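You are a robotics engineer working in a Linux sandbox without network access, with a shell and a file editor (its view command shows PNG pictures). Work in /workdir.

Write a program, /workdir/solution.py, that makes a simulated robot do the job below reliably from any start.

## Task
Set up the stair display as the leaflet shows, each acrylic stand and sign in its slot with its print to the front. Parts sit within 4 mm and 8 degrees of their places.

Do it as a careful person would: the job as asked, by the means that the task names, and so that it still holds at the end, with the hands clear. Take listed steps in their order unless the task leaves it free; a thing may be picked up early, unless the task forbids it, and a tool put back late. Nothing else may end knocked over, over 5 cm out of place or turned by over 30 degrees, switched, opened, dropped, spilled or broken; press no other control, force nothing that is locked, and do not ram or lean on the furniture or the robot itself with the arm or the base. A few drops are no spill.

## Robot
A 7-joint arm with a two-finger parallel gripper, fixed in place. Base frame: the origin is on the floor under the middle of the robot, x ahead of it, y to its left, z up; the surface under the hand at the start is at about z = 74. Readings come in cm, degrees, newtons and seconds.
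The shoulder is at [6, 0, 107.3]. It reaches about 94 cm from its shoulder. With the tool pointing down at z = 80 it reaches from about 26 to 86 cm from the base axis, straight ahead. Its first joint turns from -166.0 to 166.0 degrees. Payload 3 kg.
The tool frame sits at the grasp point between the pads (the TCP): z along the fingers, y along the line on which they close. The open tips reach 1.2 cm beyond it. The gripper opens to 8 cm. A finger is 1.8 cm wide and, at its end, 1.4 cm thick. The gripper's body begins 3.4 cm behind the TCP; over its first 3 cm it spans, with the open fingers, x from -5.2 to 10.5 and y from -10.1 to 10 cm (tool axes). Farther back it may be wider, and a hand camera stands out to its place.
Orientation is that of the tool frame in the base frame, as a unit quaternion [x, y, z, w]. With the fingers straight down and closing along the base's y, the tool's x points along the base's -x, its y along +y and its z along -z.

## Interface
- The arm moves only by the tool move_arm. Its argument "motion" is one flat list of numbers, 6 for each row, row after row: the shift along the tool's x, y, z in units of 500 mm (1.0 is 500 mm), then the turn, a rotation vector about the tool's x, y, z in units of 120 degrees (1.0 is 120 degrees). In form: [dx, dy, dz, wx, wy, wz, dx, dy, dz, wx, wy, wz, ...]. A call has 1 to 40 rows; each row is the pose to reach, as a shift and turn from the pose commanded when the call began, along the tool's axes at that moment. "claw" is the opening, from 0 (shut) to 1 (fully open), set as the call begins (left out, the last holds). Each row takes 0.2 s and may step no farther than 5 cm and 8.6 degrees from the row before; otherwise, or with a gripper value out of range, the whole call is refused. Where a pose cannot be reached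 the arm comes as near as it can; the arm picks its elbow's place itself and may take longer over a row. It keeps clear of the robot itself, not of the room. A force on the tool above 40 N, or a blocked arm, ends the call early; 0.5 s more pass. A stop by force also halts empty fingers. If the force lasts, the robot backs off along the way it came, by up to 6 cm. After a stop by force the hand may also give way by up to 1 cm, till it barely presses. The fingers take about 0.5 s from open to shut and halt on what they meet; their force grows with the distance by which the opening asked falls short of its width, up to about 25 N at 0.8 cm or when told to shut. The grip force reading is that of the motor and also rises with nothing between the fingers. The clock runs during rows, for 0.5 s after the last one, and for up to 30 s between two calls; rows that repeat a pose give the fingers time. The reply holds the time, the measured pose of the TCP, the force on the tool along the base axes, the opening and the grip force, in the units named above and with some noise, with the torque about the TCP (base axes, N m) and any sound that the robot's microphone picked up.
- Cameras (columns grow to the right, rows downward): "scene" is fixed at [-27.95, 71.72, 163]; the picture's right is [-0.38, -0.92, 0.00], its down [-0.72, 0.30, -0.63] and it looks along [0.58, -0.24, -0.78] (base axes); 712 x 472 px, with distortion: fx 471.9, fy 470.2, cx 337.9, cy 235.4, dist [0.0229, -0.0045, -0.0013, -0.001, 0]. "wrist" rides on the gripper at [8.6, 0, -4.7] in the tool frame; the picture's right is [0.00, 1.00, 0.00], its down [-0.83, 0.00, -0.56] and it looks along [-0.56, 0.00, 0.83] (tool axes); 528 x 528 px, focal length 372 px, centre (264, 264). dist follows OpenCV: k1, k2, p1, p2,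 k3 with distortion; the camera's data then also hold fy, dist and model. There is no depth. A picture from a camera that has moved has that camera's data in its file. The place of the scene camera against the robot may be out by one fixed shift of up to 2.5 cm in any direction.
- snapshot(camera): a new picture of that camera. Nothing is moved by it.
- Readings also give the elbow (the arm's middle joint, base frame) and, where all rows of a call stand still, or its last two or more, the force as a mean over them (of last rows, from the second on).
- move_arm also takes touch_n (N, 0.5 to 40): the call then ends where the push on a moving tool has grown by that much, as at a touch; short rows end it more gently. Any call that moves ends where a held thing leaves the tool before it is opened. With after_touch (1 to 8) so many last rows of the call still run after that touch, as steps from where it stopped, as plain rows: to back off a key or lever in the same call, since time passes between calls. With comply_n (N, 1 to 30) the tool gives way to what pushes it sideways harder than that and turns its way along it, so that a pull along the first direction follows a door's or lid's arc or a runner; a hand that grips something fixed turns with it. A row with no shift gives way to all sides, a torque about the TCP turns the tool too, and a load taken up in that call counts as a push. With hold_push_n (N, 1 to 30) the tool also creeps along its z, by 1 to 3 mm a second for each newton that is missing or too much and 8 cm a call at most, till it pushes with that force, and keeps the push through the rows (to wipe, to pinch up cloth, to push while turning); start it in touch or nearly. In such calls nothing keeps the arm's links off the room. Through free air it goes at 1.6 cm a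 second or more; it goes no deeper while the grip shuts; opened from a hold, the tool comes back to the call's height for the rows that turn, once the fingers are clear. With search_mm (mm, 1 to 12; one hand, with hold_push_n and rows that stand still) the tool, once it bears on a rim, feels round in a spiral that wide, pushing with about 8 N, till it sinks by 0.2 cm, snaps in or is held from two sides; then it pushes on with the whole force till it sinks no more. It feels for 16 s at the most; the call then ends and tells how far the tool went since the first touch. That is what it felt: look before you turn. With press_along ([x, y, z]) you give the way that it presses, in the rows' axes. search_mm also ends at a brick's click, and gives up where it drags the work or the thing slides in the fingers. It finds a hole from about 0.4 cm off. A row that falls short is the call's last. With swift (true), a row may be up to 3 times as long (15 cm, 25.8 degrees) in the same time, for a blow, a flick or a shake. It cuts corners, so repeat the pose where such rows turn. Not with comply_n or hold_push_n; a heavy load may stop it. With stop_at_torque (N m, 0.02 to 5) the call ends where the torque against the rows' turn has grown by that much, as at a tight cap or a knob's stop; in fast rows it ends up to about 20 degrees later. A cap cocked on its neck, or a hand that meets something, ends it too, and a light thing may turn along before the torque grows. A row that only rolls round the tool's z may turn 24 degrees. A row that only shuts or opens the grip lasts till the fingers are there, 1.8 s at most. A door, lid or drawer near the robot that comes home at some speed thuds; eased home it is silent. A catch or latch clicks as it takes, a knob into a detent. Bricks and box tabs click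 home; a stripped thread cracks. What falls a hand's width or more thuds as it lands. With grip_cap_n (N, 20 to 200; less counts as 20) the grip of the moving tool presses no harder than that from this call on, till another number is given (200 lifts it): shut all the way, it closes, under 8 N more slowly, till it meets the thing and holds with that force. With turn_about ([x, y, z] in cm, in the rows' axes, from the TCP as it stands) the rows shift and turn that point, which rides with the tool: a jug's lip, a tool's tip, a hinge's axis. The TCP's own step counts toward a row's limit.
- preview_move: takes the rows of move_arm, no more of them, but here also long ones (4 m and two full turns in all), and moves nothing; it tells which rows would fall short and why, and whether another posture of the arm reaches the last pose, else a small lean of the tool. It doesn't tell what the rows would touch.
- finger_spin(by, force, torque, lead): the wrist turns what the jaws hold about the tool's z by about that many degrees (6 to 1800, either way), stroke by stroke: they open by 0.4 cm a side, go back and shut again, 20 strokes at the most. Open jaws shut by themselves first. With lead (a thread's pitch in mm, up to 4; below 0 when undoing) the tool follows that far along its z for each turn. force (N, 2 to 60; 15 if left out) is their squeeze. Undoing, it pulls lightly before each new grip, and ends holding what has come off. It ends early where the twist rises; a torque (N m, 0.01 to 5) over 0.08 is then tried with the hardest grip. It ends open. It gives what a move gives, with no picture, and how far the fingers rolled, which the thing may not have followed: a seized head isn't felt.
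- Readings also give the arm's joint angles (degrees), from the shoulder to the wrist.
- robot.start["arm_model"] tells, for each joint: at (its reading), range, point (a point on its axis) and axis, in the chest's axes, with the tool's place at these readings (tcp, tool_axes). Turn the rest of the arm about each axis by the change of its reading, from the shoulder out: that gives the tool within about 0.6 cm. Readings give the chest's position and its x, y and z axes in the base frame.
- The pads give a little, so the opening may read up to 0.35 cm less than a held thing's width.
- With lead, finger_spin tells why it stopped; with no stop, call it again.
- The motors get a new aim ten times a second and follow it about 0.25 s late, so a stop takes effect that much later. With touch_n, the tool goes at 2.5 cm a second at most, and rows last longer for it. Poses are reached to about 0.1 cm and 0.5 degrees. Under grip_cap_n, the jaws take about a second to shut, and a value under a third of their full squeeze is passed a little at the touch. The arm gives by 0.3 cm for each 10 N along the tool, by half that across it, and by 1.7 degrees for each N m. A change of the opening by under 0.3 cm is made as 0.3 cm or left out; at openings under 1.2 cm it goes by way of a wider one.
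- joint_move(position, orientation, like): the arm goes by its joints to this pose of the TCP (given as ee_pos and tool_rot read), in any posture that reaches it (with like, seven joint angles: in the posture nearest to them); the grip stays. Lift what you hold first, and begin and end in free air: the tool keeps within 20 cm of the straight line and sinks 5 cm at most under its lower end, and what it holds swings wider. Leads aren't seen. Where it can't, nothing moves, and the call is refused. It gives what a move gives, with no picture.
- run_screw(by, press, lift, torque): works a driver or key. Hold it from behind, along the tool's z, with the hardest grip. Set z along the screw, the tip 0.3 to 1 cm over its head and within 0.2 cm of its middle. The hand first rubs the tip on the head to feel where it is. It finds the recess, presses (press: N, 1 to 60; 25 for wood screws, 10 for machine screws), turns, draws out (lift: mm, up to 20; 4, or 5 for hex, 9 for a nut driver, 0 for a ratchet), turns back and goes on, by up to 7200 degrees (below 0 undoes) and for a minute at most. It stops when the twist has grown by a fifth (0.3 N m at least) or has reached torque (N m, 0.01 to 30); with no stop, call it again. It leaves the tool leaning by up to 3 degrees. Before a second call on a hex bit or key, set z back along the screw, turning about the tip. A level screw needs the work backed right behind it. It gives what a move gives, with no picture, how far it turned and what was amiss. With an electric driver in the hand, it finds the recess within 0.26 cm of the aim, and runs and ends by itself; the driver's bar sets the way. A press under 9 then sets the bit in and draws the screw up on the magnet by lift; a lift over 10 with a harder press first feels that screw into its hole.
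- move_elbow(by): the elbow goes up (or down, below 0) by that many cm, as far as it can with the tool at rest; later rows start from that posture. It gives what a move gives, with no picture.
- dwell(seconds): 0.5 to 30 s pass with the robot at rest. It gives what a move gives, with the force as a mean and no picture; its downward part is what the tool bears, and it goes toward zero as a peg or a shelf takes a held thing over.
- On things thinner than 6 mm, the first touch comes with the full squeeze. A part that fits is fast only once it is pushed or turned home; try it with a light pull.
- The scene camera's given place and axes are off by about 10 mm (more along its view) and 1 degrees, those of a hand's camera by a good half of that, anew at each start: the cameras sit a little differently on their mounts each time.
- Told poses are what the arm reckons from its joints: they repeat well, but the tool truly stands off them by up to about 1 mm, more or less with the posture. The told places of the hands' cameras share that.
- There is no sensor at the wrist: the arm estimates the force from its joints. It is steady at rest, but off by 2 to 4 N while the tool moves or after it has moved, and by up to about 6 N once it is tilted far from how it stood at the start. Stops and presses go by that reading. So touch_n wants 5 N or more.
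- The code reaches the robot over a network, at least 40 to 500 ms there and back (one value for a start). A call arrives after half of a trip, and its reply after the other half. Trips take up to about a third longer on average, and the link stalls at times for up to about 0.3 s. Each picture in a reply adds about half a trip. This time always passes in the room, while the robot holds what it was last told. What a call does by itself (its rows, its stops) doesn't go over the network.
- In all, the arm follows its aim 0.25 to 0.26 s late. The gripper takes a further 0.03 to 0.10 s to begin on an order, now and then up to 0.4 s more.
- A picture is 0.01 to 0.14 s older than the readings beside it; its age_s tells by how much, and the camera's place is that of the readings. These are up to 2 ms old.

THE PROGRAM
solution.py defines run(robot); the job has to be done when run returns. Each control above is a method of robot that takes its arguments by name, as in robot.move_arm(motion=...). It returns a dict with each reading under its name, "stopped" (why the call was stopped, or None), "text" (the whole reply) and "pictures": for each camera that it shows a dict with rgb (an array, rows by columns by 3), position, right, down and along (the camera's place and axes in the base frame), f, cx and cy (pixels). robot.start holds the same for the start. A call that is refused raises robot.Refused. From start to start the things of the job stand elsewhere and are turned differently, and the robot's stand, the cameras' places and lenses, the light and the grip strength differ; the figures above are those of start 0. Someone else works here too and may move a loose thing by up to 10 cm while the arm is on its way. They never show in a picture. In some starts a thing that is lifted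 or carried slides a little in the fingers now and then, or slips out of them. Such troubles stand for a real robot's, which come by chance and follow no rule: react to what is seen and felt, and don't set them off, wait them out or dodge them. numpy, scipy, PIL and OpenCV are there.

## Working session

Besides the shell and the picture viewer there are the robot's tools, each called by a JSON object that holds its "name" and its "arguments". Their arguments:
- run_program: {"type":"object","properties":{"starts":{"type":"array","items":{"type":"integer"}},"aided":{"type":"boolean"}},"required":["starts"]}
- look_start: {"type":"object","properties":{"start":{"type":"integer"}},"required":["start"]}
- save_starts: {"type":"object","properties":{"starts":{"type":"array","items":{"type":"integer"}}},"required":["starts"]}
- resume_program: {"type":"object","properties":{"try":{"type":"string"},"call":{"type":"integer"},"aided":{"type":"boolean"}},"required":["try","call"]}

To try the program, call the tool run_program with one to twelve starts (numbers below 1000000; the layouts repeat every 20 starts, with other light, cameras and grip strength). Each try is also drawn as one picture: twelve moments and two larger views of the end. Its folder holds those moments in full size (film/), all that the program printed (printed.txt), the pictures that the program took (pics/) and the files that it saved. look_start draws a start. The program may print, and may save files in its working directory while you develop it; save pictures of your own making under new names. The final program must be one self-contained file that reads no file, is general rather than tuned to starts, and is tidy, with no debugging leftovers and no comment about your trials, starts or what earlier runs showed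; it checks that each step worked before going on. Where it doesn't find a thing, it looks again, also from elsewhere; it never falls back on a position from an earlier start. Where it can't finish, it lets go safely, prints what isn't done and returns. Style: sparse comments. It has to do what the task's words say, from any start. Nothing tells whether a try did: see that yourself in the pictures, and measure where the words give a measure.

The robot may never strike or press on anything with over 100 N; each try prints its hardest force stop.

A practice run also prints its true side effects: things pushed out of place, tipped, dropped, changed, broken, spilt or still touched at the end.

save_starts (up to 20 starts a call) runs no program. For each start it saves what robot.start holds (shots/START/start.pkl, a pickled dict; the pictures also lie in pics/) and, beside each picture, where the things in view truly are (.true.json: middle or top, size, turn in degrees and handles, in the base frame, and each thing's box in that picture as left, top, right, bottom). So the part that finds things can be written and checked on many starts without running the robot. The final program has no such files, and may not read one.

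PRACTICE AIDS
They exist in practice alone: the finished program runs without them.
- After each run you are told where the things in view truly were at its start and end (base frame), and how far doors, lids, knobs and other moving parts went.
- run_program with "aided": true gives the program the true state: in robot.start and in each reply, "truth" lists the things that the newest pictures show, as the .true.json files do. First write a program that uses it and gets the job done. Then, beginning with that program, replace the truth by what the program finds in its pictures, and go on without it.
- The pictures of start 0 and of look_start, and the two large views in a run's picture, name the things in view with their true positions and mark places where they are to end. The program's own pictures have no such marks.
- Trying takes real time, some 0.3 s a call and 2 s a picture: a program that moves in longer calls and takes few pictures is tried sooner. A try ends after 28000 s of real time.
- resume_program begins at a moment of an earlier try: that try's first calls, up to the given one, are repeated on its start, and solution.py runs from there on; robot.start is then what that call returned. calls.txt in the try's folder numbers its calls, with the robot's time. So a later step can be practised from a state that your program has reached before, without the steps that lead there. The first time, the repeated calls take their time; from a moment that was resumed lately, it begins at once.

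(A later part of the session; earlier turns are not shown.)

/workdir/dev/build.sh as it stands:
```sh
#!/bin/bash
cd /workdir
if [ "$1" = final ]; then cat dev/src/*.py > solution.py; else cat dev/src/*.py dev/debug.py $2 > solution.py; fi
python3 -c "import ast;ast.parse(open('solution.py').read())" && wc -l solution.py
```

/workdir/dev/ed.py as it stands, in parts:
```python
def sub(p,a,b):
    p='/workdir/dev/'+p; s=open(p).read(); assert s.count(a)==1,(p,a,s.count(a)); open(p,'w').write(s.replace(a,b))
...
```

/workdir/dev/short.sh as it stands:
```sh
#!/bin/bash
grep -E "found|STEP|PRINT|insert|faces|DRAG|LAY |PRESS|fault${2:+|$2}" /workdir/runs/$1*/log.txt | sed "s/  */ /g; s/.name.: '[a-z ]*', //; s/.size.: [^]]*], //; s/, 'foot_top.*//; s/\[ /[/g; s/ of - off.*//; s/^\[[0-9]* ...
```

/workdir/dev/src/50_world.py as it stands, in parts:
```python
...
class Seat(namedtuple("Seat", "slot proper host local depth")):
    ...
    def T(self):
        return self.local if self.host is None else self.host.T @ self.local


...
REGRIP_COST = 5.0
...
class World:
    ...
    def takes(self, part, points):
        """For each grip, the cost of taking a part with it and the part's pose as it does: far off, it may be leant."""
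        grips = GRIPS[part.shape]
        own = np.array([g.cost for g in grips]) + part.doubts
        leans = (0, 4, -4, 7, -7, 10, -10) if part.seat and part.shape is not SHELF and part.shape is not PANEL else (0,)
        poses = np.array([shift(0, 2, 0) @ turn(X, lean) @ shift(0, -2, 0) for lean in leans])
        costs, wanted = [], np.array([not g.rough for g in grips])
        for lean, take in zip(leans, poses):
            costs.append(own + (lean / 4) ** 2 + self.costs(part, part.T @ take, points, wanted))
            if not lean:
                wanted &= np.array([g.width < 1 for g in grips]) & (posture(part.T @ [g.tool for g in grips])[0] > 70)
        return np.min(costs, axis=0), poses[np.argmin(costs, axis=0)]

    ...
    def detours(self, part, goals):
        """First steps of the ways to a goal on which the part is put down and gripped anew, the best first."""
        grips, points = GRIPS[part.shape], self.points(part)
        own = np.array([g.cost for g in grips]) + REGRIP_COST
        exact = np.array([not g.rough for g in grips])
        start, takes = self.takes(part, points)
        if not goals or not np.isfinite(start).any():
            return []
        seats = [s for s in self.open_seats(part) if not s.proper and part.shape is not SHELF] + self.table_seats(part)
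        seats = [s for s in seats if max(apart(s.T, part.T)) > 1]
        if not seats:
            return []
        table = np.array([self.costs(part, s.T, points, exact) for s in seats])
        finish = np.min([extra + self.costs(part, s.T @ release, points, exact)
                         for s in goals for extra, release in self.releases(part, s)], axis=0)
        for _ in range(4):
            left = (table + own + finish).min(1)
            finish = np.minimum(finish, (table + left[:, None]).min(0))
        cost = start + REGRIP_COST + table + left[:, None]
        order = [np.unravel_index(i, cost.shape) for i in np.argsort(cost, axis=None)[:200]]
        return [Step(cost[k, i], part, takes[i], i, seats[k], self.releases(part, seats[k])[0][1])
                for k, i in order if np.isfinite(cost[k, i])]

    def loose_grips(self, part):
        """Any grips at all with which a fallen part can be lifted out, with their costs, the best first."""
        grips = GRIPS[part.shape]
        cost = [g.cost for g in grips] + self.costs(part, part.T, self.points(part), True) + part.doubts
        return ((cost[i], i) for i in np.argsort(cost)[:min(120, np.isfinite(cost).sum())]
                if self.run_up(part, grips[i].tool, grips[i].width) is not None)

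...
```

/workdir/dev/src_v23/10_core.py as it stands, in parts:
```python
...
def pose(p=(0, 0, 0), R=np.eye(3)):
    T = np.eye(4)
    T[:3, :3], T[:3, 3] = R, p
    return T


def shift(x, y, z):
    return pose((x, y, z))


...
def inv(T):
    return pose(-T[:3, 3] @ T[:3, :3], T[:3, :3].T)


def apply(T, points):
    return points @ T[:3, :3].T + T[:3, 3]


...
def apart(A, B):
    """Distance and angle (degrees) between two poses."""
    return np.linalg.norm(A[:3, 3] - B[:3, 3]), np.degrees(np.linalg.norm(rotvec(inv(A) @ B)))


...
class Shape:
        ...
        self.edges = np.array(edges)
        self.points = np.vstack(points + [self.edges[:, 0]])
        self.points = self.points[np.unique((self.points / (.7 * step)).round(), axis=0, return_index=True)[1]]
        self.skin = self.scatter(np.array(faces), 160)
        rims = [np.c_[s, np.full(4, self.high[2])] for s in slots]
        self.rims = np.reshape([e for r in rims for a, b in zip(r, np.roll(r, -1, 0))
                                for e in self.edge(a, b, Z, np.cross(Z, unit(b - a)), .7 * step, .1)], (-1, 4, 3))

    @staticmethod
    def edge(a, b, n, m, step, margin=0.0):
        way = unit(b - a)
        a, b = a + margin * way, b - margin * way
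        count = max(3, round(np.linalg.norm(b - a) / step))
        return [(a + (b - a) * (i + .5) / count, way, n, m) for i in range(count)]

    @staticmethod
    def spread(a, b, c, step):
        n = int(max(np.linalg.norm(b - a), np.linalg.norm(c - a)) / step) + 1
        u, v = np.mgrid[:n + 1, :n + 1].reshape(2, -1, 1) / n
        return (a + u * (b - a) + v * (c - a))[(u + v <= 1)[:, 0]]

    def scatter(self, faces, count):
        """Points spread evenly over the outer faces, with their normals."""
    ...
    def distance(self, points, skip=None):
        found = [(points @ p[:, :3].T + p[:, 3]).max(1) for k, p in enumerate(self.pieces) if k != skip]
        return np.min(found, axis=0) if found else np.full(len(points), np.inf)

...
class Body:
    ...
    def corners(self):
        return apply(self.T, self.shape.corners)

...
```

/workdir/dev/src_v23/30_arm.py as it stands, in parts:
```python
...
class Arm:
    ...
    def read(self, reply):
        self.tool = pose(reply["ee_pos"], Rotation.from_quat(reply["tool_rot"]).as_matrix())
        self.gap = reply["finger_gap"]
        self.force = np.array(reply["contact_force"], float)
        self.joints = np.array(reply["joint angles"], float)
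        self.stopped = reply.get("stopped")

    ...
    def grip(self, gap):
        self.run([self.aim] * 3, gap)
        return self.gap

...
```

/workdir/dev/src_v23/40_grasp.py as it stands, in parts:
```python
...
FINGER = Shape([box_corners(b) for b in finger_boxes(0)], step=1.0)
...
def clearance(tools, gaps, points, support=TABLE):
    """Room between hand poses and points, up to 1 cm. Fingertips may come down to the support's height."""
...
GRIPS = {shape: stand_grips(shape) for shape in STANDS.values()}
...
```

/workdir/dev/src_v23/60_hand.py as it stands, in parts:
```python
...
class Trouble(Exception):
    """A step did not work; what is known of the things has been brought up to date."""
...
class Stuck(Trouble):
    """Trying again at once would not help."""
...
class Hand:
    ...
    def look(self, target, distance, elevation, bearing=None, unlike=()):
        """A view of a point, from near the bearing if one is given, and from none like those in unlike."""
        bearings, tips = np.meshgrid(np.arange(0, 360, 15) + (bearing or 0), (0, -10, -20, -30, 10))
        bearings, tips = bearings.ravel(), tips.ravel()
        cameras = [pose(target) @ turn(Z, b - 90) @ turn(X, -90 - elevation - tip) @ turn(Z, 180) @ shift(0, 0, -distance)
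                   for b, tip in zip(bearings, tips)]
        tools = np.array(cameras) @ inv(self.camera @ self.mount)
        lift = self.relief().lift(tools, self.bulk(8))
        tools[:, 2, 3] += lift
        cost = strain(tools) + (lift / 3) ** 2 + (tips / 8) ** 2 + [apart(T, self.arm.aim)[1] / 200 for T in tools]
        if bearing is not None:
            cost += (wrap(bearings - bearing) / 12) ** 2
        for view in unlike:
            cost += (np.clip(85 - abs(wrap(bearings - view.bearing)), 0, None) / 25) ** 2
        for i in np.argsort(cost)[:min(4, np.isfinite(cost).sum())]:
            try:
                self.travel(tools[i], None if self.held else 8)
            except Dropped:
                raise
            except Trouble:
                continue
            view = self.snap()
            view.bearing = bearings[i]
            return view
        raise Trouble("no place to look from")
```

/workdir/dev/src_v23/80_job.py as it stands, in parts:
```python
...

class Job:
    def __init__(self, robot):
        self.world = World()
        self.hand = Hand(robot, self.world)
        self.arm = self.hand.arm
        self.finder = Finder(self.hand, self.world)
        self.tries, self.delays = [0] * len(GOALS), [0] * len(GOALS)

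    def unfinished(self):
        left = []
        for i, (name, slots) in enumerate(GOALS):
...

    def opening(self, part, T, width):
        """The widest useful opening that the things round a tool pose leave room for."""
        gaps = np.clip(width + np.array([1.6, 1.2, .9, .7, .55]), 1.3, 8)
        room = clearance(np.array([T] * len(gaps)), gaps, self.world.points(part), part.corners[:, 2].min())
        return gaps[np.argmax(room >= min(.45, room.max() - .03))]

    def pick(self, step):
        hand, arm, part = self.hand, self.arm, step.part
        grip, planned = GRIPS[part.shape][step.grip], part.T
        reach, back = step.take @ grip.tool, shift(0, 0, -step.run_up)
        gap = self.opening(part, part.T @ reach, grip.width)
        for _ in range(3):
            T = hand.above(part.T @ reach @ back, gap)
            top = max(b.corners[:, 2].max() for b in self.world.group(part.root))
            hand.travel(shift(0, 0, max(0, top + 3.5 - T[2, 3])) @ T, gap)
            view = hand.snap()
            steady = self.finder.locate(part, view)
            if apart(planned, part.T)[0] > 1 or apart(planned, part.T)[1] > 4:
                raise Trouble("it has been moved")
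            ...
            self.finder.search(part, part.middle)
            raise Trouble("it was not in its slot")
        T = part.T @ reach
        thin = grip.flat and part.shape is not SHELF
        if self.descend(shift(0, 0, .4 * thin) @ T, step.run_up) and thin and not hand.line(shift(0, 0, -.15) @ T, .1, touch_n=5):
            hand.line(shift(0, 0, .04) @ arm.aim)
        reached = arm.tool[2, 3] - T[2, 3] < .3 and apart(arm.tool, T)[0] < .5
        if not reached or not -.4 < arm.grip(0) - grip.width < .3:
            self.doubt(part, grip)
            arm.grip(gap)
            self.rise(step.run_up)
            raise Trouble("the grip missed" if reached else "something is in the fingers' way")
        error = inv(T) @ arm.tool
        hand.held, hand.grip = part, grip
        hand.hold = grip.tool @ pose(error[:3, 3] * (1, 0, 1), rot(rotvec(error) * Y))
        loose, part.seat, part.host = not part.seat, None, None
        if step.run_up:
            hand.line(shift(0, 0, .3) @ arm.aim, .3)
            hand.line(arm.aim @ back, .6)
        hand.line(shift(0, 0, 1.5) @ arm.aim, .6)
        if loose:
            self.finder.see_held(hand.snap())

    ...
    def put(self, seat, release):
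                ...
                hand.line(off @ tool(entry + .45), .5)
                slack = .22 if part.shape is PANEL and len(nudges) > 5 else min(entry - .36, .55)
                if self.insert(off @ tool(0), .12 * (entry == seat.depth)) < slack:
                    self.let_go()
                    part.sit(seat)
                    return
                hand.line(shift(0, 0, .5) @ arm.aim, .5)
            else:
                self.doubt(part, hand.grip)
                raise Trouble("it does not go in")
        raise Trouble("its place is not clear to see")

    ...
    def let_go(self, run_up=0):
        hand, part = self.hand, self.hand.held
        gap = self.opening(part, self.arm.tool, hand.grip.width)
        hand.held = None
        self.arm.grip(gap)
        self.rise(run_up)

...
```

```bash
cd /workdir; grep -n "def distance" -A14 dev/src/10_core.py; grep -n "class Body" -A40 dev/src/10_core.py; grep -v "fit \|held \|faces" runs/037_start827/log.txt | sed -n 7,40p | cut -c1-190; grep "fit base" runs/037_start827/log.txt | awk '{print}' | grep -v "\[ *-*0\.0[0-9]* *-*0\.0*\|\[ *-*0\. " | cut -c1-120 | head
```

```text
150:    def distance(self, points, skip=None):
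151-        found = [(points @ p[:, :3].T + p[:, 3]).max(1) for k, p in enumerate(self.pieces) if k != skip]
152-        return np.min(found, axis=0) if found else np.full(len(points), np.inf)
153-
154-    def entry(self, origin, rays):
155-        return np.min([ray_entry(p, origin, rays) for p in self.pieces], axis=0)
156-
157-
158-class Body:
159-    def __init__(self, name, shape, paints, T=None):
160-        self.name, self.shape, self.paints, self.T = name, shape, paints, T
161-        self.host = self.seat = self.last = None
162-        self.doubts, self.least_fit, self.fallen = 0.0, .6, False
163-
164-    def sit(self, seat):
158:class Body:
159-    def __init__(self, name, shape, paints, T=None):
160-        self.name, self.shape, self.paints, self.T = name, shape, paints, T
161-        self.host = self.seat = self.last = None
162-        self.doubts, self.least_fit, self.fallen = 0.0, .6, False
163-
164-    def sit(self, seat):
165-        self.seat, self.host, self.T = seat, seat.host, seat.T
166-
167-    @property
168-    def root(self):
169-        return self.host.root if self.host else self
170-
171-    @property
172-    def middle(self):
173-        return apply(self.T, self.shape.middle)
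174-
175-    @property
176-    def corners(self):
177-        return apply(self.T, self.shape.corners)
178-
179-    def at(self, T):
180-        return Body(self.name, self.shape, self.paints, T)
[9 12s p4] detect rack [31.85 82.21 76.19] [  0.   0. -54.]
[21 52s p10] survey mount [ 0.28 -0.34 -1.01] [ 0.7 -0.3 -0.3] base [39.35 46.82 76.18] [ 0.   0.  65.9] bare 1332 [5, 1, 3, 2, 7, 0, 4, 8, 6]
[22 52s p10] STEP side panel c0.4 w5.2 tcp[ 5.2  9.8 -0.1] tilt20/20 -> ('groove', -1) True rel0.2/0 up0 
[28 65s p11]   picked gap 5.16 q [  66.   55.   10.   70.  -29.   42. -126.]
[29 66s p11] PRINT LETGO side panel [29. 81. 86.] 3/26
[31 69s p11] PRINT side panel: let go
[32 71s p11] SEARCH side panel [30.9 75.6 89.5]
[38 82s p14] pose_from side panel [29.01 80.59 80.6 ] [ 82.8 -41.9 -41.8] 0.74
[42 100s p16] pose_from side panel [29.03 80.58 80.64] [ 82.9 -41.9 -41.8] 0.75
[42 100s p16] found side panel [29.01 80.59 80.59] [ 82.8 -41.9 -41.9] ('rack', -1) [{'name': 'stepped side panel', 'centre': [28.9, 80.6, 80.6], 'size': [15.6, 0.8, 11.2], 'yaw': -54.0, 'ti
[42 100s p16] INSPECT
[47 114s p18] STEP side panel c0.4 w5.2 tcp[ 5.2  9.8 -0.1] tilt20/20 -> ('groove', -1) True rel0.2/0 up0 
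[53 125s p19]   picked gap 5.2 q [  70.   55.    4.   70.  -22.   41. -129.]
[58 137s p20]   insert True left 0.01 of - off [-0.01  0.03] [ 1.  -0.5  0.6]
[64 142s p22] STEP side panel c1.6 w5.2 tcp[ 5.2  9.8 -0.2] tilt27/27 -> ('groove', 1) True rel0.2/0 up0 
[70 154s p23]   picked gap 5.2 q [  72.   66.   -2.   52.  -21.   41. -132.]
[75 166s p24]   insert True left 0.0 of - off [0.03 0.03] [ 0.6 -1.  -0.1]
[81 172s p26] STEP shelf c0.1 w4.4 tcp[0.1 0.  0.5] tilt12/12 -> ('step', 0) True rel0.0/0 up0 
[88 182s p28]   picked gap 4.36 q [ 98.  40.  -7. 107.  -3.  44. -32.]
[95 196s p30]   insert True left -0.02 of - off [-0.06  0.02] [ 1.5 -1.8  3.8]
[101 203s p32] STEP shelf c0.1 w4.4 tcp[0.1 0.  0.5] tilt12/12 -> ('step', 1) True rel0.0/0 up0 
[108 215s p33] PRINT shelf: the grip missed
[108 215s p33] INSPECT
[113 222s p35] STEP shelf c0.4 w4.4 tcp[-0.1  0.   0.6] tilt18/18 -> ('step', 1) True rel0.0/0 up0 
[118 237s p37] detect shelf [-0.48 66.38 74.95] [  0.   -0.  139.4]
[118 237s p37] PRINT shelf: it has been moved
[118 237s p37] INSPECT
[123 247s p39] STEP shelf c0.6 w4.4 tcp[-0.1  0.   0.6] tilt18/18 -> ('step', 1) True rel0.0/0 up0 
[131 264s p41]   picked gap 4.36 q [ 96.  68. -30.  64.  56.  53.  91.]
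[138 277s p43]   insert True left 0.04 of - off [0.03 0.  ] [ 1.5 -0.8  3.1]
[144 285s p45] STEP shelf c0.6 w4.4 tcp[-0.1  0.   0.6] tilt18/18 -> ('step', 2) True rel0.0/0 up0 
[151 298s p47]   picked gap 4.36 q [117.  47. -24. 103.  60.  32.  91.]
[152 300s p47] PRINT LETGO shelf [ 1. 66. 77.] 3/19
[154 302s p47] PRINT shelf: let go
```

```bash
cd /workdir/dev && grep -n "doubt" src/*.py | cut -c1-150 && python3 - <<'E'
exec(open('ed.py').read())
sub('src/80_job.py', '''    def opening(self, part, T, width):
        """The widest useful opening that the things round a tool pose leave room for."""
        gaps = np.clip(width + np.array([1.6, 1.2, .9, .7, .55]), 1.3, 8)
        room = clearance(np.array([T] * len(gaps)), gaps, self.world.points(part), part.corners[:, 2].min())
        return gaps[np.argmax(room >= min(.45, room.max() - .03))]
''','''    def opening(self, part, T, width, run_up):
        """The widest useful opening that the fingers have room for on their way to or from a tool pose."""
        gaps = np.clip(width + np.array([1.6, 1.2, .9, .7, .55]), 1.3, 8)
        points = self.world.points(part)
        points = points[(np.linalg.norm(points - T[:3, 3], axis=1) < 12) & (points[:, 2] > part.corners[:, 2].min() + .3)]
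        path = [T @ shift(0, 0, -d) if run_up else shift(0, 0, d) @ T for d in (0, .6, 1.2, 1.8)]
        points = np.vstack([apply(inv(P), points) for P in path])
        points[:, 1] = abs(points[:, 1])
        room = np.array([FINGER.distance(points - gap / 2 * Y).min(initial=1) for gap in gaps])
        return gaps[np.argmax(room >= min(.45, room.max() - .03))]
''')
sub('src/80_job.py','self.opening(part, part.T @ reach, grip.width)','self.opening(part, part.T @ reach, grip.width, step.run_up)')
sub('src/80_job.py','self.opening(part, self.arm.tool, hand.grip.width)','self.opening(part, self.arm.tool, hand.grip.width, run_up)')
sub('src/80_job.py','''    @staticmethod
    def doubt(part, grip):
        """Makes a grip that has failed, and those like it, less welcome; after a few failures they are barred."""
        alike = np.array([max(apart(g.tool, grip.tool) * np.array([1, .1])) < 1.2 for g in GRIPS[part.shape]])
        part.doubts = part.doubts + np.where(alike, np.where(part.doubts > 4, np.inf, 1.5), 0)

''','')
sub('src/80_job.py','''

class Job:''','''

def doubted(doubts, part, grip):
    """Adds to the cost of a grip that has failed, and of those like it; after a few failures they are barred."""
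    alike = np.array([max(apart(g.tool, grip.tool) * np.array([1, .1])) < 1.2 for g in GRIPS[part.shape]])
    return doubts + np.where(alike, np.where(doubts > 4, np.inf, 1.5), 0)


class Job:''')
sub('src/80_job.py','''            self.doubt(part, grip)
''','''            part.misses = doubted(part.misses, part, grip)
''')
sub('src/80_job.py','''                self.doubt(part, hand.grip)
''','''                part.jams = doubted(part.jams, part, hand.grip)
''')
sub('src/80_job.py','''        hand.held, hand.grip = part, grip
''','''        hand.held, hand.grip, part.misses = part, grip, 0.0
''')
sub('src/10_core.py','''        self.doubts, self.least_fit, self.fallen = 0.0, .6, False
''','''        self.least_fit, self.fallen = .6, False
        self.misses = self.jams = 0.0
''')
sub('src/50_world.py','''        own = np.array([g.cost for g in grips]) + part.doubts
''','''        own = np.array([g.cost for g in grips]) + part.misses + part.jams
''')
sub('src/50_world.py','''        own = np.array([g.cost for g in grips]) + REGRIP_COST
''','''        own = np.array([g.cost for g in grips]) + part.jams + REGRIP_COST
''')
sub('src/50_world.py','''self.points(part), True) + part.doubts''','''self.points(part), True) + part.misses''')
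sub('src/60_hand.py','raise Trouble("no place to look from")','raise Stuck("no place to look from")')
E
grep -n "doubts" src/*.py | cut -c1-120; cd ..; dev/build.sh dev dev/drop.py
```

```text
src/10_core.py:162:        self.doubts, self.least_fit, self.fallen = 0.0, .6, False
src/20_vision.py:215:def calibrate(base, views, mount, doubt):
src/20_vision.py:220:        found = fit([base], [v], [], base.T, doubt * np.array([.8, .8, .8, 1, 1, 1.5]))
src/20_vision.py:225:        found = fit([tips], [bare], [], v.tool, doubt * np.array([.4, .4, .4, .7, .7, .7]))
src/50_world.py:171:        own = np.array([g.cost for g in grips]) + part.doubts
src/50_world.py:218:        cost = [g.cost for g in grips] + self.costs(part, part.T, self.points(part), True) + part.doubts
src/70_find.py:99:        for doubt in (1, .25):
src/70_find.py:100:            hand.mount, world.base.T = calibrate(world.base, views + near, hand.mount, doubt)
src/70_find.py:126:            for doubt in (1, .4):
src/70_find.py:127:                self.hand.mount, world.base.T = calibrate(world.base, views, self.hand.mount, doubt)
src/80_job.py:149:            self.doubt(part, grip)
src/80_job.py:165:    def doubt(part, grip):
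src/80_job.py:168:        part.doubts = part.doubts + np.where(alike, np.where(part.doubts > 4, np.inf, 1.5), 0)
src/80_job.py:257:                self.doubt(part, hand.grip)
src/80_job.py:14:def doubted(doubts, part, grip):
src/80_job.py:17:    return doubts + np.where(alike, np.where(doubts > 4, np.inf, 1.5), 0)
2191 solution.py
```

{"name": "run_program", "arguments": {"starts": [828,829,830,831,832,833], "aided": true}}

```text
start 828: the program ran to its end; ended at 1207 s after 557 calls; force stops 0; side effects: none; picture: runs/038_start828/film.png
truly, at the start (base frame, cm): display base middle [38.2, 42.2, 75.1], turned -121.0 degrees; stepped side panel middle [28.4, 70.1, 80.6], turned -41.0 degrees; stepped side panel middle [32.4, 74.6, 80.6], turned -41.0 degrees; slotted shelf middle [1.9, 57.5, 74.5], turned -44.0 degrees; slotted shelf middle [7.8, 62.3, 74.5], turned -46.0 degrees; slotted shelf middle [18.5, 63.2, 74.5], turned -37.0 degrees; frog acrylic stand middle [62.6, 20.6, 77.9], turned -72.0 degrees; price sign middle [72.2, 15.3, 77.7], turned -72.0 degrees; bird acrylic stand middle [67.4, 30.5, 77.7], turned -72.0 degrees; cat acrylic stand middle [57.9, 10.8, 78.0], turned -72.0 degrees; rabbit acrylic stand middle [69.8, 22.9, 78.3], turned -72.0 degrees; bear acrylic stand middle [53.0, 26.0, 77.9], turned -72.0 degrees; cloud acrylic stand middle [65.0, 13.0, 77.7], turned -72.0 degrees; star acrylic stand middle [55.5, 18.4, 78.0], turned -72.0 degrees; fish acrylic stand middle [60.2, 28.2, 77.7], turned -72.0 degrees; name plate middle [76.7, 25.1, 77.0], turned -72.0 degrees
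truly, at the end (base frame, cm): display base middle [38.1, 42.2, 75.1], turned -121.0 degrees; stepped side panel middle [44.7, 50.9, 80.4], turned -31.0 degrees; stepped side panel middle [33.6, 32.4, 80.4], turned -31.0 degrees; slotted shelf middle [39.0, 41.8, 81.9], turned -121.0 degrees; slotted shelf middle [34.5, 44.4, 78.3], turned -121.0 degrees; slotted shelf middle [43.4, 39.1, 85.5], turned -121.0 degrees; frog acrylic stand middle [62.2, 20.5, 77.9], turned -73.0 degrees; price sign middle [34.6, 44.4, 80.5], turned -121.0 degrees; bird acrylic stand middle [31.2, 38.9, 80.5], turned -120.0 degrees; cat acrylic stand middle [42.3, 47.3, 84.4], turned -121.0 degrees; rabbit acrylic stand middle [39.0, 41.8, 84.7], turned -121.0 degrees; bear acrylic stand middle [35.6, 36.3, 84.2], turned -121.0 degrees; cloud acrylic stand middle [46.7, 44.6, 87.7], turned -121.0 degrees; star acrylic stand middle [43.4, 39.1, 88.0], turned -121.0 degrees; fish acrylic stand middle [40.1, 33.6, 87.7], turned -121.0 degrees; name plate middle [70.9, -6.9, 74.2], turned 0.0 degrees
side panel: let go
cat: let go
rabbit: let go
frog: it was not in its slot
frog: no way to grip it
frog: no way to grip it
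frog: no way to grip it
name plate: let go
name plate: no way to grip it
frog: no way to grip it
name plate: no way to grip it
name plate: no way to grip it
name plate: no way to grip it
Not in place: frog, name plate

start 829: the program ran to its end; ended at 1250 s after 540 calls; force stops 0; side effects: none; picture: runs/038_start829/film.png
truly, at the start (base frame, cm): display base middle [56.1, 21.5, 75.1], turned -87.0 degrees; stepped side panel middle [70.2, 54.2, 80.6], turned -84.0 degrees; stepped side panel middle [76.2, 54.8, 80.6], turned -84.0 degrees; slotted shelf middle [44.2, 52.1, 74.5], turned -91.0 degrees; slotted shelf middle [51.7, 56.0, 74.5], turned -86.0 degrees; slotted shelf middle [61.1, 50.8, 74.5], turned -100.0 degrees; frog acrylic stand middle [59.7, -7.1, 77.9], turned -88.0 degrees; price sign middle [67.4, -14.8, 77.7], turned -88.0 degrees; bird acrylic stand middle [66.9, 1.1, 77.7], turned -88.0 degrees; cat acrylic stand middle [52.4, -15.4, 78.0], turned -88.0 degrees; rabbit acrylic stand middle [67.2, -6.8, 78.3], turned -88.0 degrees; bear acrylic stand middle [51.9, 0.6, 77.9], turned -88.0 degrees; cloud acrylic stand middle [59.9, -15.1, 77.7], turned -88.0 degrees; star acrylic stand middle [52.2, -7.3, 78.0], turned -88.0 degrees; fish acrylic stand middle [59.4, 0.9, 77.7], turned -88.0 degrees; name plate middle [74.5, -6.6, 77.0], turned -88.0 degrees
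truly, at the end (base frame, cm): display base middle [56.1, 21.5, 75.1], turned -87.0 degrees; stepped side panel middle [56.7, 32.3, 80.4], turned 3.0 degrees; stepped side panel middle [57.9, 10.8, 80.4], turned 3.0 degrees; slotted shelf middle [51.8, 21.2, 78.3], turned -87.0 degrees; slotted shelf middle [57.1, 21.6, 81.9], turned -87.0 degrees; slotted shelf middle [62.3, 21.8, 85.5], turned -87.0 degrees; frog acrylic stand middle [51.5, 27.6, 80.6], turned -87.0 degrees; price sign middle [51.8, 21.3, 80.5], turned -87.0 degrees; bird acrylic stand middle [52.2, 14.8, 80.5], turned -87.0 degrees; cat acrylic stand middle [56.8, 28.0, 84.4], turned -87.0 degrees; rabbit acrylic stand middle [57.1, 21.6, 84.7], turned -87.0 degrees; bear acrylic stand middle [57.5, 15.2, 84.2], turned -87.0 degrees; cloud acrylic stand middle [61.9, 28.3, 87.7], turned -87.0 degrees; star acrylic stand middle [62.3, 21.9, 88.0], turned -87.0 degrees; fish acrylic stand middle [62.6, 15.4, 87.7], turned -87.0 degrees; name plate middle [47.6, 21.0, 76.8], turned -87.0 degrees
shelf: let go
cat: let go
rabbit: let go
price: let go
name plate: let go
The display is set up.

start 830: the program ran to its end; ended at 955 s after 464 calls; force stops 0; side effects: none; picture: runs/038_start830/film.png
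truly, at the start (base frame, cm): display base middle [51.3, 18.6, 75.1], turned 96.0 degrees; stepped side panel middle [71.8, 40.5, 80.6], turned -86.0 degrees; stepped side panel middle [77.8, 40.9, 80.6], turned -86.0 degrees; slotted shelf middle [42.1, 53.4, 74.5], turned -84.0 degrees; slotted shelf middle [50.7, 54.4, 74.5], turned -89.0 degrees; slotted shelf middle [62.0, 49.0, 74.5], turned -87.0 degrees; frog acrylic stand middle [60.4, -12.7, 77.9], turned -95.0 degrees; price sign middle [67.2, -21.3, 77.7], turned -95.0 degrees; bird acrylic stand middle [68.5, -5.4, 77.7], turned -95.0 degrees; cat acrylic stand middle [52.3, -20.1, 78.0], turned -95.0 degrees; rabbit acrylic stand middle [67.8, -13.3, 78.3], turned -95.0 degrees; bear acrylic stand middle [53.5, -4.2, 77.9], turned -95.0 degrees; cloud acrylic stand middle [59.7, -20.7, 77.7], turned -95.0 degrees; star acrylic stand middle [52.9, -12.1, 78.0], turned -95.0 degrees; fish acrylic stand middle [61.0, -4.8, 77.7], turned -95.0 degrees; name plate middle [75.1, -13.9, 77.0], turned -95.0 degrees
truly, at the end (base frame, cm): display base middle [51.3, 18.6, 75.1], turned 96.0 degrees; stepped side panel middle [48.9, 29.2, 80.4], turned -174.0 degrees; stepped side panel middle [51.4, 7.8, 80.4], turned -174.0 degrees; slotted shelf middle [55.5, 19.1, 78.3], turned -84.0 degrees; slotted shelf middle [45.2, 17.9, 85.5], turned -84.0 degrees; slotted shelf middle [50.4, 18.5, 81.9], turned -84.0 degrees; frog acrylic stand middle [56.2, 12.7, 80.6], turned 96.0 degrees; price sign middle [55.5, 19.1, 80.5], turned 96.0 degrees; bird acrylic stand middle [54.8, 25.5, 80.5], turned 97.0 degrees; cat acrylic stand middle [51.1, 12.1, 84.4], turned 96.0 degrees; rabbit acrylic stand middle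 [50.4, 18.5, 84.7], turned 97.0 degrees; bear acrylic stand middle [49.7, 24.8, 84.2], turned 96.0 degrees; cloud acrylic stand middle [46.0, 11.6, 87.7], turned 97.0 degrees; star acrylic stand middle [45.2, 18.0, 88.0], turned 96.0 degrees; fish acrylic stand middle [44.5, 24.4, 87.7], turned 97.0 degrees; name plate middle [59.7, 19.6, 76.8], turned 96.0 degrees
shelf: it has been moved
shelf: let go
cloud: let go
star: let go
cat: let go
The display is set up.

start 831: the program ran to its end; ended at 935 s after 449 calls; force stops 0; side effects: none; picture: runs/038_start831/film.png
truly, at the start (base frame, cm): display base middle [41.0, 47.4, 75.1], turned 46.0 degrees; stepped side panel middle [41.4, 72.2, 80.6], turned -47.0 degrees; stepped side panel middle [45.8, 76.3, 80.6], turned -47.0 degrees; slotted shelf middle [10.7, 54.4, 74.5], turned -46.0 degrees; slotted shelf middle [17.6, 59.8, 74.5], turned -48.0 degrees; slotted shelf middle [27.7, 70.3, 74.5], turned -36.0 degrees; frog acrylic stand middle [65.9, 27.6, 77.9], turned -42.0 degrees; price sign middle [76.9, 27.8, 77.7], turned -42.0 degrees; bird acrylic stand middle [65.0, 38.5, 77.7], turned -42.0 degrees; cat acrylic stand middle [66.8, 16.6, 78.0], turned -42.0 degrees; rabbit acrylic stand middle [70.9, 33.1, 78.3], turned -42.0 degrees; bear acrylic stand middle [54.9, 27.3, 77.9], turned -42.0 degrees; cloud acrylic stand middle [71.8, 22.2, 77.7], turned -42.0 degrees; star acrylic stand middle [60.9, 22.0, 78.0], turned -42.0 degrees; fish acrylic stand middle [60.0, 32.9, 77.7], turned -42.0 degrees; name plate middle [75.8, 38.5, 77.0], turned -42.0 degrees
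truly, at the end (base frame, cm): display base middle [41.1, 47.4, 75.1], turned 46.0 degrees; stepped side panel middle [32.7, 40.5, 80.4], turned 136.0 degrees; stepped side panel middle [47.7, 56.0, 80.4], turned 136.0 degrees; slotted shelf middle [44.1, 44.5, 78.3], turned -134.0 degrees; slotted shelf middle [40.4, 48.1, 81.9], turned -134.0 degrees; slotted shelf middle [36.6, 51.7, 85.5], turned 46.0 degrees; frog acrylic stand middle [39.7, 39.9, 80.6], turned 46.0 degrees; price sign middle [44.1, 44.6, 80.5], turned 46.0 degrees; bird acrylic stand middle [48.6, 49.1, 80.5], turned 46.0 degrees; cat acrylic stand middle [36.0, 43.5, 84.4], turned 45.0 degrees; rabbit acrylic stand middle [40.4, 48.1, 84.7], turned 46.0 degrees; bear acrylic stand middle [44.9, 52.7, 84.2], turned 46.0 degrees; cloud acrylic stand middle [32.2, 47.1, 87.7], turned 46.0 degrees; star acrylic stand middle [36.6, 51.7, 88.0], turned 46.0 degrees; fish acrylic stand middle [41.2, 56.3, 87.7], turned 46.0 degrees; name plate middle [47.2, 41.5, 76.8], turned 46.0 degrees
shelf: let go
cloud: let go
frog: let go
bird: let go
The display is set up.

start 832: the program ran to its end; ended at 1498 s after 665 calls; force stops 0; side effects: none; picture: runs/038_start832/film.png
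truly, at the start (base frame, cm): display base middle [58.7, 11.8, 75.1], turned -88.0 degrees; stepped side panel middle [74.2, 37.5, 80.6], turned -67.0 degrees; stepped side panel middle [79.7, 39.9, 80.6], turned -67.0 degrees; slotted shelf middle [49.5, 53.9, 74.5], turned 93.0 degrees; slotted shelf middle [56.2, 44.5, 74.5], turned -90.0 degrees; slotted shelf middle [64.3, 48.2, 74.5], turned -91.0 degrees; frog acrylic stand middle [57.5, -16.5, 77.9], turned -90.0 degrees; price sign middle [64.9, -24.5, 77.7], turned -90.0 degrees; bird acrylic stand middle [65.0, -8.5, 77.7], turned -90.0 degrees; cat acrylic stand middle [49.9, -24.5, 78.0], turned -90.0 degrees; rabbit acrylic stand middle [65.0, -16.5, 78.3], turned -90.0 degrees; bear acrylic stand middle [50.0, -8.5, 77.9], turned -90.0 degrees; cloud acrylic stand middle [57.4, -24.5, 77.7], turned -90.0 degrees; star acrylic stand middle [50.0, -16.5, 78.0], turned -90.0 degrees; fish acrylic stand middle [57.5, -8.6, 77.7], turned -90.0 degrees; name plate middle [72.3, -16.6, 77.0], turned -90.0 degrees
truly, at the end (base frame, cm): display base middle [58.7, 11.8, 75.1], turned -88.0 degrees; stepped side panel middle [60.2, 1.1, 80.4], turned 2.0 degrees; stepped side panel middle [59.5, 22.7, 80.4], turned 2.0 degrees; slotted shelf middle [54.4, 11.7, 78.3], turned 92.0 degrees; slotted shelf middle [59.7, 11.9, 81.9], turned -88.0 degrees; slotted shelf middle [64.9, 12.1, 85.5], turned 92.0 degrees; frog acrylic stand middle [54.2, 18.1, 80.6], turned -88.0 degrees; price sign middle [54.4, 11.7, 80.5], turned -88.0 degrees; bird acrylic stand middle [54.6, 5.3, 80.5], turned -88.0 degrees; cat acrylic stand middle [59.5, 18.4, 84.4], turned -88.0 degrees; rabbit acrylic stand middle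 [59.7, 12.0, 84.7], turned -88.0 degrees; bear acrylic stand middle [59.9, 5.6, 84.2], turned -88.0 degrees; cloud acrylic stand middle [64.6, 18.5, 87.7], turned -88.0 degrees; star acrylic stand middle [50.9, -45.0, 74.2], turned -45.0 degrees; fish acrylic stand middle [65.1, 5.7, 87.7], turned -88.0 degrees; name plate middle [50.2, 11.6, 76.8], turned -88.0 degrees
side panel: let go
shelf: let go
star: let go
star: the star is not to be seen
fish: it was not in its slot
cat: let go
rabbit: let go
frog: let go
star: no way to grip it
star: no place to look from
star: no place to look from
Not in place: star

start 833: the program ran to its end; ended at 917 s after 458 calls; force stops 0; side effects: none; picture: runs/038_start833/film.png
truly, at the start (base frame, cm): display base middle [56.7, 13.3, 75.1], turned -119.0 degrees; stepped side panel middle [69.6, 43.8, 80.6], turned -100.0 degrees; stepped side panel middle [75.5, 42.8, 80.6], turned -100.0 degrees; slotted shelf middle [42.7, 49.7, 74.5], turned -97.0 degrees; slotted shelf middle [51.2, 44.5, 74.5], turned -90.0 degrees; slotted shelf middle [60.3, 47.3, 74.5], turned -92.0 degrees; frog acrylic stand middle [53.6, -17.4, 77.9], turned -90.0 degrees; price sign middle [61.0, -25.5, 77.7], turned -90.0 degrees; bird acrylic stand middle [61.1, -9.5, 77.7], turned -90.0 degrees; cat acrylic stand middle [46.0, -25.4, 78.0], turned -90.0 degrees; rabbit acrylic stand middle [61.1, -17.5, 78.3], turned -90.0 degrees; bear acrylic stand middle [46.1, -9.4, 77.9], turned -90.0 degrees; cloud acrylic stand middle [53.5, -25.4, 77.7], turned -90.0 degrees; star acrylic stand middle [46.1, -17.4, 78.0], turned -90.0 degrees; fish acrylic stand middle [53.6, -9.5, 77.7], turned -90.0 degrees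; name plate middle [68.4, -17.5, 77.0], turned -90.0 degrees
truly, at the end (base frame, cm): display base middle [56.7, 13.3, 75.1], turned -119.0 degrees; stepped side panel middle [62.9, 22.2, 80.4], turned -29.0 degrees; stepped side panel middle [52.5, 3.2, 80.4], turned -29.0 degrees; slotted shelf middle [53.0, 15.3, 78.3], turned -119.0 degrees; slotted shelf middle [57.6, 12.8, 81.9], turned -119.0 degrees; slotted shelf middle [62.2, 10.3, 85.5], turned -119.0 degrees; frog acrylic stand middle [56.1, 21.0, 80.6], turned -119.0 degrees; price sign middle [53.0, 15.3, 80.5], turned -119.0 degrees; bird acrylic stand middle [49.9, 9.7, 80.5], turned -119.0 degrees; cat acrylic stand middle [60.7, 18.5, 84.4], turned -119.0 degrees; rabbit acrylic stand middle [57.7, 12.8, 84.7], turned -119.0 degrees; bear acrylic stand middle [54.6, 7.2, 84.2], turned -119.0 degrees; cloud acrylic stand middle [65.3, 15.9, 87.7], turned -119.0 degrees; star acrylic stand middle [62.2, 10.3, 88.0], turned -119.0 degrees; fish acrylic stand middle [59.1, 4.6, 87.7], turned -119.0 degrees; name plate middle [49.3, 17.4, 76.8], turned -119.0 degrees
shelf: let go
star: let go
fish: the fish slipped out of the fingers
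The display is set up.
```

```bash
cd /workdir; dev/build.sh; grep -v "faces\|fit shelf\|fit side\|fit cloud\|fit star\|fit fish\|fit cat\|fit base\|held truth" runs/038_start828/log.txt | grep -A58 "LETGO rabbit" | cut -c1-170; dev/short.sh 038_start828 LAY | grep -A20 "LETGO plate" | grep -v faces | cut -c1-150
```

```text
2173 solution.py
[259 471s p74] PRINT LETGO rabbit [69. 24. 84.] 4/17
[261 474s p74] PRINT rabbit: let go
[262 475s p74] SEARCH rabbit [60.1 31.9 86.9]
[268 488s p77]   fit tray+5 v3 q0.73/0.95 n1457 [ 0.01  0.05 -0.03] [-0.  0.  0.]
[268 488s p77]   fit rack+0 v3 q0.00/0.00 n0 [0. 0. 0.] [0. 0. 0.]
[268 488s p77] pose_from rabbit [65.51 23.07 76.25] [-145.6  104.4    0.4] 0.89
[272 499s p79] pose_from rabbit [65.53 23.05 76.26] [-146.   104.8    0.2] 0.88
[272 499s p79] found rabbit [65.53 23.05 76.28] [ 146.2 -105.    -0. ] None [{'name': 'rabbit acrylic stand', 'centre': [65.4, 23.1, 76.3], 'size': [4.1, 0.5, 6.5], 'yaw'
[272 499s p79] INSPECT
[277 513s p81] STEP rabbit c27.6 w4.1 tcp[ 0.   3.7 -1. ] tilt0/0 -> None False rel0.0/0 up0 
[279 524s p82]   fit rabbit+0 v1 q0.69/0.68 n76 [-0.04 -0.03  0.  ] [ 0.  -0.  -0.1]
[282 530s p82]   stop: stopped in row 7: the force on the tool changed by as much a [] [65.04, 22.91, 77.29] [3.4, -0.1, -0.5] 5.69
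[286 534s p83]   held rabbit True q0.66 n36 [-0.    0.   -0.02] [0.6 0.1 0. ]
[286 534s p83]   picked gap 3.99 q [ 32.  40. -11. 107.  12.  35.  -5.]
[286 534s p83] LAY [ 71.   -10.24  74.25] [  0. 180.   0.]
[288 540s p84]   held rabbit True q0.72 n80 [-0.02 -0.06  0.02] [ 0.3 -0.2 -0.1]
[290 544s p84]   stop: stopped in row 9: the force on the tool changed by as much a [] [70.99, -6.53, 75.28] [1.6, 1.4, 0.4] 3.99
[293 547s p85]   fit rabbit+0 v1 q0.72/0.71 n102 [-0.01 -0.08 -0.01] [ 0.  -0.   0.1]
[293 547s p85] LAY done
[294 547s p85] STEP rabbit c21.1 w4.1 tcp[ 0.   3.8 -1.3] tilt35/55 -> ('shelf', 0, 2) False rel0.0/0 up0 
[296 558s p86]   fit rabbit+0 v1 q0.83/0.84 n92 [0.04 0.03 0.  ] [-0.   0.  -0.1]
[302 566s p87]   held rabbit True q0.83 n55 [-0.01  0.02  0.06] [-0.6  0.1 -0.5]
[302 566s p87]   picked gap 4.0 q [ 19.  49. -21.  99. -30.  41. -61.]
[305 576s p88]   held rabbit True q0.48 n64 [0.   0.01 0.03] [ 0.   0.  -0.1]
[308 580s p89]   held rabbit True q0.44 n65 [-0.   -0.01 -0.07] [ 0.8  0.  -0. ]
[311 593s p90] detect base [38.2  42.33 76.11] [ 1.000e-01 -3.000e-01 -1.212e+02]
[314 606s p91]   held rabbit True q0.49 n65 [-0.01  0.01  0.03] [-0.2  0.  -0.1]
[317 610s p92]   held rabbit True q0.48 n63 [ 0.01 -0.01 -0.04] [0.3 0.  0. ]
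[319 614s p92]   stop: stopped in row 6: the force on the tool changed by as much a [] [30.25, 39.67, 82.57] [3.6, 1.8, 2.4] 4.0
[320 616s p92]   insert True left 0.03 of - off [-0.02  0.06] [2.9 0.2 5.4]
[323 619s p93]   fit rabbit+0 v1 q0.61/0.64 n70 [ 0.01 -0.02  0.04] [-0.1 -0.1  0. ]
[329 638s p95] STEP rabbit c4.8 w0.5 tcp[0.  6.4 0. ] tilt0/0 -> ('shelf', 1, 1) True rel0.4/0 up0 
[331 642s p96]   fit rabbit+0 v1 q0.67/0.65 n59 [-0.02 -0.02  0.01] [ 0.3 -0.1  0. ]
[335 651s p96]   picked gap 0.45 q [  28.   10.   27.  144.  -10.   26. -174.]
[337 658s p97]   held rabbit True q0.76 n76 [0.08 0.07 0.01] [0.  0.1 0.7]
[340 662s p98]   held rabbit True q0.78 n74 [0.06 0.05 0.01] [-0.   0.1  0.6]
[342 666s p98]   insert True left -0.01 of - off [-0.01 -0.01] [ 1.4  0.9 -0.9]
[345 670s p99]   fit rabbit+0 v1 q0.78/0.80 n72 [-0.02 -0.    0.02] [-0.3 -0.1 -0.1]
[346 670s p99] STEP bear c2.6 w0.5 tcp[0.  5.6 0. ] tilt0/0 -> ('shelf', 1, 2) True rel0.4/0 up0 
[348 674s p100]   fit tray+5 v1 q0.83/0.96 n144 [-0.03 -0.06 -0.  ] [-0. -0. -0.]
[348 674s p100]   fit bear+0 v1 q0.65/0.62 n81 [-0.   -0.01  0.  ] [-0.1  0.  -0.1]
[352 680s p100]   picked gap 0.45 q [ 17.  24.  11. 129. -10.  28. -71.]
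[354 685s p101]   held bear True q0.77 n70 [0.03 0.09 0.  ] [0.2 0.  0. ]
[357 689s p102]   held bear True q0.81 n68 [ 0.   -0.02  0.01] [-0.1  0.   0. ]
[359 693s p102]   insert True left 0.06 of - off [-0.   -0.02] [0.9 1.4 0.8]
[362 696s p103]   fit bear+0 v1 q0.79/0.81 n81 [ 0.01 -0.   -0.  ] [-0.5 -0.  -0.1]
[363 696s p103] STEP frog c2.6 w4.1 tcp[0.  3.8 0. ] tilt8/8 -> ('shelf', 0, 0) True rel0.0/0 up0 
[365 700s p104]   fit tray+4 v1 q0.63/0.95 n325 [-0.01  0.04  0.  ] [-0. -0.  0.]
[365 700s p104]   fit frog+0 v1 q0.11/0.13 n88 [-0.03 -0.    0.  ] [-0.  -0.2 -0. ]
[365 700s p104] SEARCH frog [62.7 20.6 77.8]
[371 711s p107]   fit tray+3 v3 q0.82/0.95 n1335 [ 0.05  0.03 -0.  ] [-0. -0. -0.]
[371 711s p107]   fit rack+0 v3 q0.00/0.00 n0 [0. 0. 0.] [0. 0. 0.]
[371 711s p107] pose_from frog [62.3  20.49 77.87] [ 84.6 -62.2 -52.5] 0.67
[377 724s p110] pose_from frog [62.29 20.49 77.88] [ 84.7 -62.2 -52.5] 0.61
[377 724s p110] found frog [62.29 20.49 77.88] [ 84.7 -62.2 -52.5] None [{'name': 'frog acrylic stand', 'centre': [62.2, 20.5, 77.9], 'size': [4.1, 0.5, 5.7], 'yaw': -73.
[377 724s p110] PRINT frog: it was not in its slot
[377 724s p110] INSPECT
[381 734s p112]   fit rabbit+0 v2 q0.87/0.86 n160 [-0.02 -0.01  0.02] [ 0.1  0.1 -0.2]
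[381 734s p112]   fit bear+0 v2 q0.80/0.81 n157 [ 0.01 -0.02 -0.  ] [ 0.3  0.1 -0.1]
p133] PRINT LETGO plate [71. 31. 80.] 5/22
p133] PRINT plate: let go
p140] found plate [68.48 30.67 76.25] [137.9 -115.7 -0. ] None [{centre: [68.4, 30.7, 76.3], yaw: -80.0, tilt: 90
p142] STEP plate c0.9 w4.0 tcp[-0. 2. -1.1] tilt5/0 -> None False rel0.0/0 up0 rough
p144] LAY [71. -5. 74.68] [-179.8 0. 7.9]
p153] found plate [70.98 -6.97 74.25] [180. -0. -0.] None [{centre: [70.9, -6.9, 74.2], yaw: 0.0, tilt: 90
p153] LAY done
p153] PRINT plate: no way to grip it
p159] found frog [62.3 20.5 77.89] [84.8 -62.3 -52.6] None [{centre: [62.2, 20.5, 77.9], yaw: -73.0, tilt: 10
p159] DRAG frog False
p159] PRINT frog: no way to grip it
p166] found plate [70.99 -7.02 74.25] [1.8e+02 -1.0e-01 -0.0e+00] None [{centre: [70.9, -6.9, 74.2], yaw: 0.0, tilt: 90
p166] DRAG plate False
p166] PRINT plate: no way to grip it
p173] found plate [70.98 -6.98 74.25] [1.8e+02 1.0e-01 0.0e+00] None [{centre: [70.9, -6.9, 74.2], yaw: 0.0, tilt: 90
p173] DRAG plate False
```

```bash
cd /workdir; dev/short.sh 038_start832 "LAY|SEARCH|pose_from" | grep "star\|LAY" | grep -v faces | cut -c1-150
```

```text
p20] LAY [65. -50.6 74.4] [0. 180. 0.]
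p22] LAY done
p64] STEP star c0.2 w0.5 tcp[0. 5. 0.] tilt0/0 -> (shelf, 2, 1) True rel0.0/0 up0 
p65] PRINT LETGO star [54. -11. 85.] 6/16
p65] PRINT star: let go
p65] SEARCH star [59.9 -2.9 90.6]
p68] pose_from star [72.67 -16.1 76.86] [27.9 -124.8 -18.8] 0.47
p72] pose_from star [78.3 -15.98 90.89] [-40.4 7.4 128.9] 0.42
p72] found star [78.3 -15.98 90.89] [-40.4 7.4 128.9] None []
p74] STEP star c14.8 w4.6 tcp[0. 4.3 -0.1] tilt59/45 -> (shelf, 2, 2) False rel0.0/0 up2 
p76] SEARCH star [78.3 -16. 90.9]
p79] pose_from star False 0.25
p82] pose_from star False 0.25
p85] pose_from star False 0.25
p85] PRINT star: the star is not to be seen
p177] SEARCH star [58.7 11.9 75.1]
p180] pose_from star [43.78 6.42 87.79] [4.2 -37.5 -5.1] 0.45
p182] pose_from star False 0.25
p185] pose_from star [54.9 1.49 76.34] [1.6 139.8 -104.6] 0.73
p191] pose_from star [54.69 1.6 76.21] [-0.9 139.7 -110.9] 0.58
p191] found star [54.69 1.6 76.21] [-0.9 139.7 -110.9] None []
p191] DRAG star False
p191] PRINT star: no way to grip it
p191] SEARCH star [54.7 1.6 76.2]
p194] pose_from star [56.52 -10.79 76.34] [-0.8 -0. -61. ] 0.86
p196] pose_from star [56.52 -10.8 76.33] [-0.5 0.2 -61. ] 0.85
p196] found star [56.52 -10.8 76.32] [0. 0. -61.] None [{centre: [56.5, -10.8, 76.3], yaw: -61.0, tilt: 90
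p196] STEP star c21.5 w4.6 tcp[0. 4.4 1. ] tilt0/0 -> None False rel0.0/0 up0 
p198] LAY [48.89 -47.11 74.25] [0. 0. -45.]
p200] LAY done
p200] SEARCH star [50.9 -45. 74.2]
p203] pose_from star [50.96 -45.02 74.27] [-0.5 0.3 -44.9] 0.87
p203] PRINT star: no place to look from
p207] SEARCH star [50.9 -45. 74.2]
p210] pose_from star [50.97 -45. 74.31] [-0.3 -0.1 -44.7] 0.86
p210] PRINT star: no place to look from
p212] PRINT Not in place: star
```

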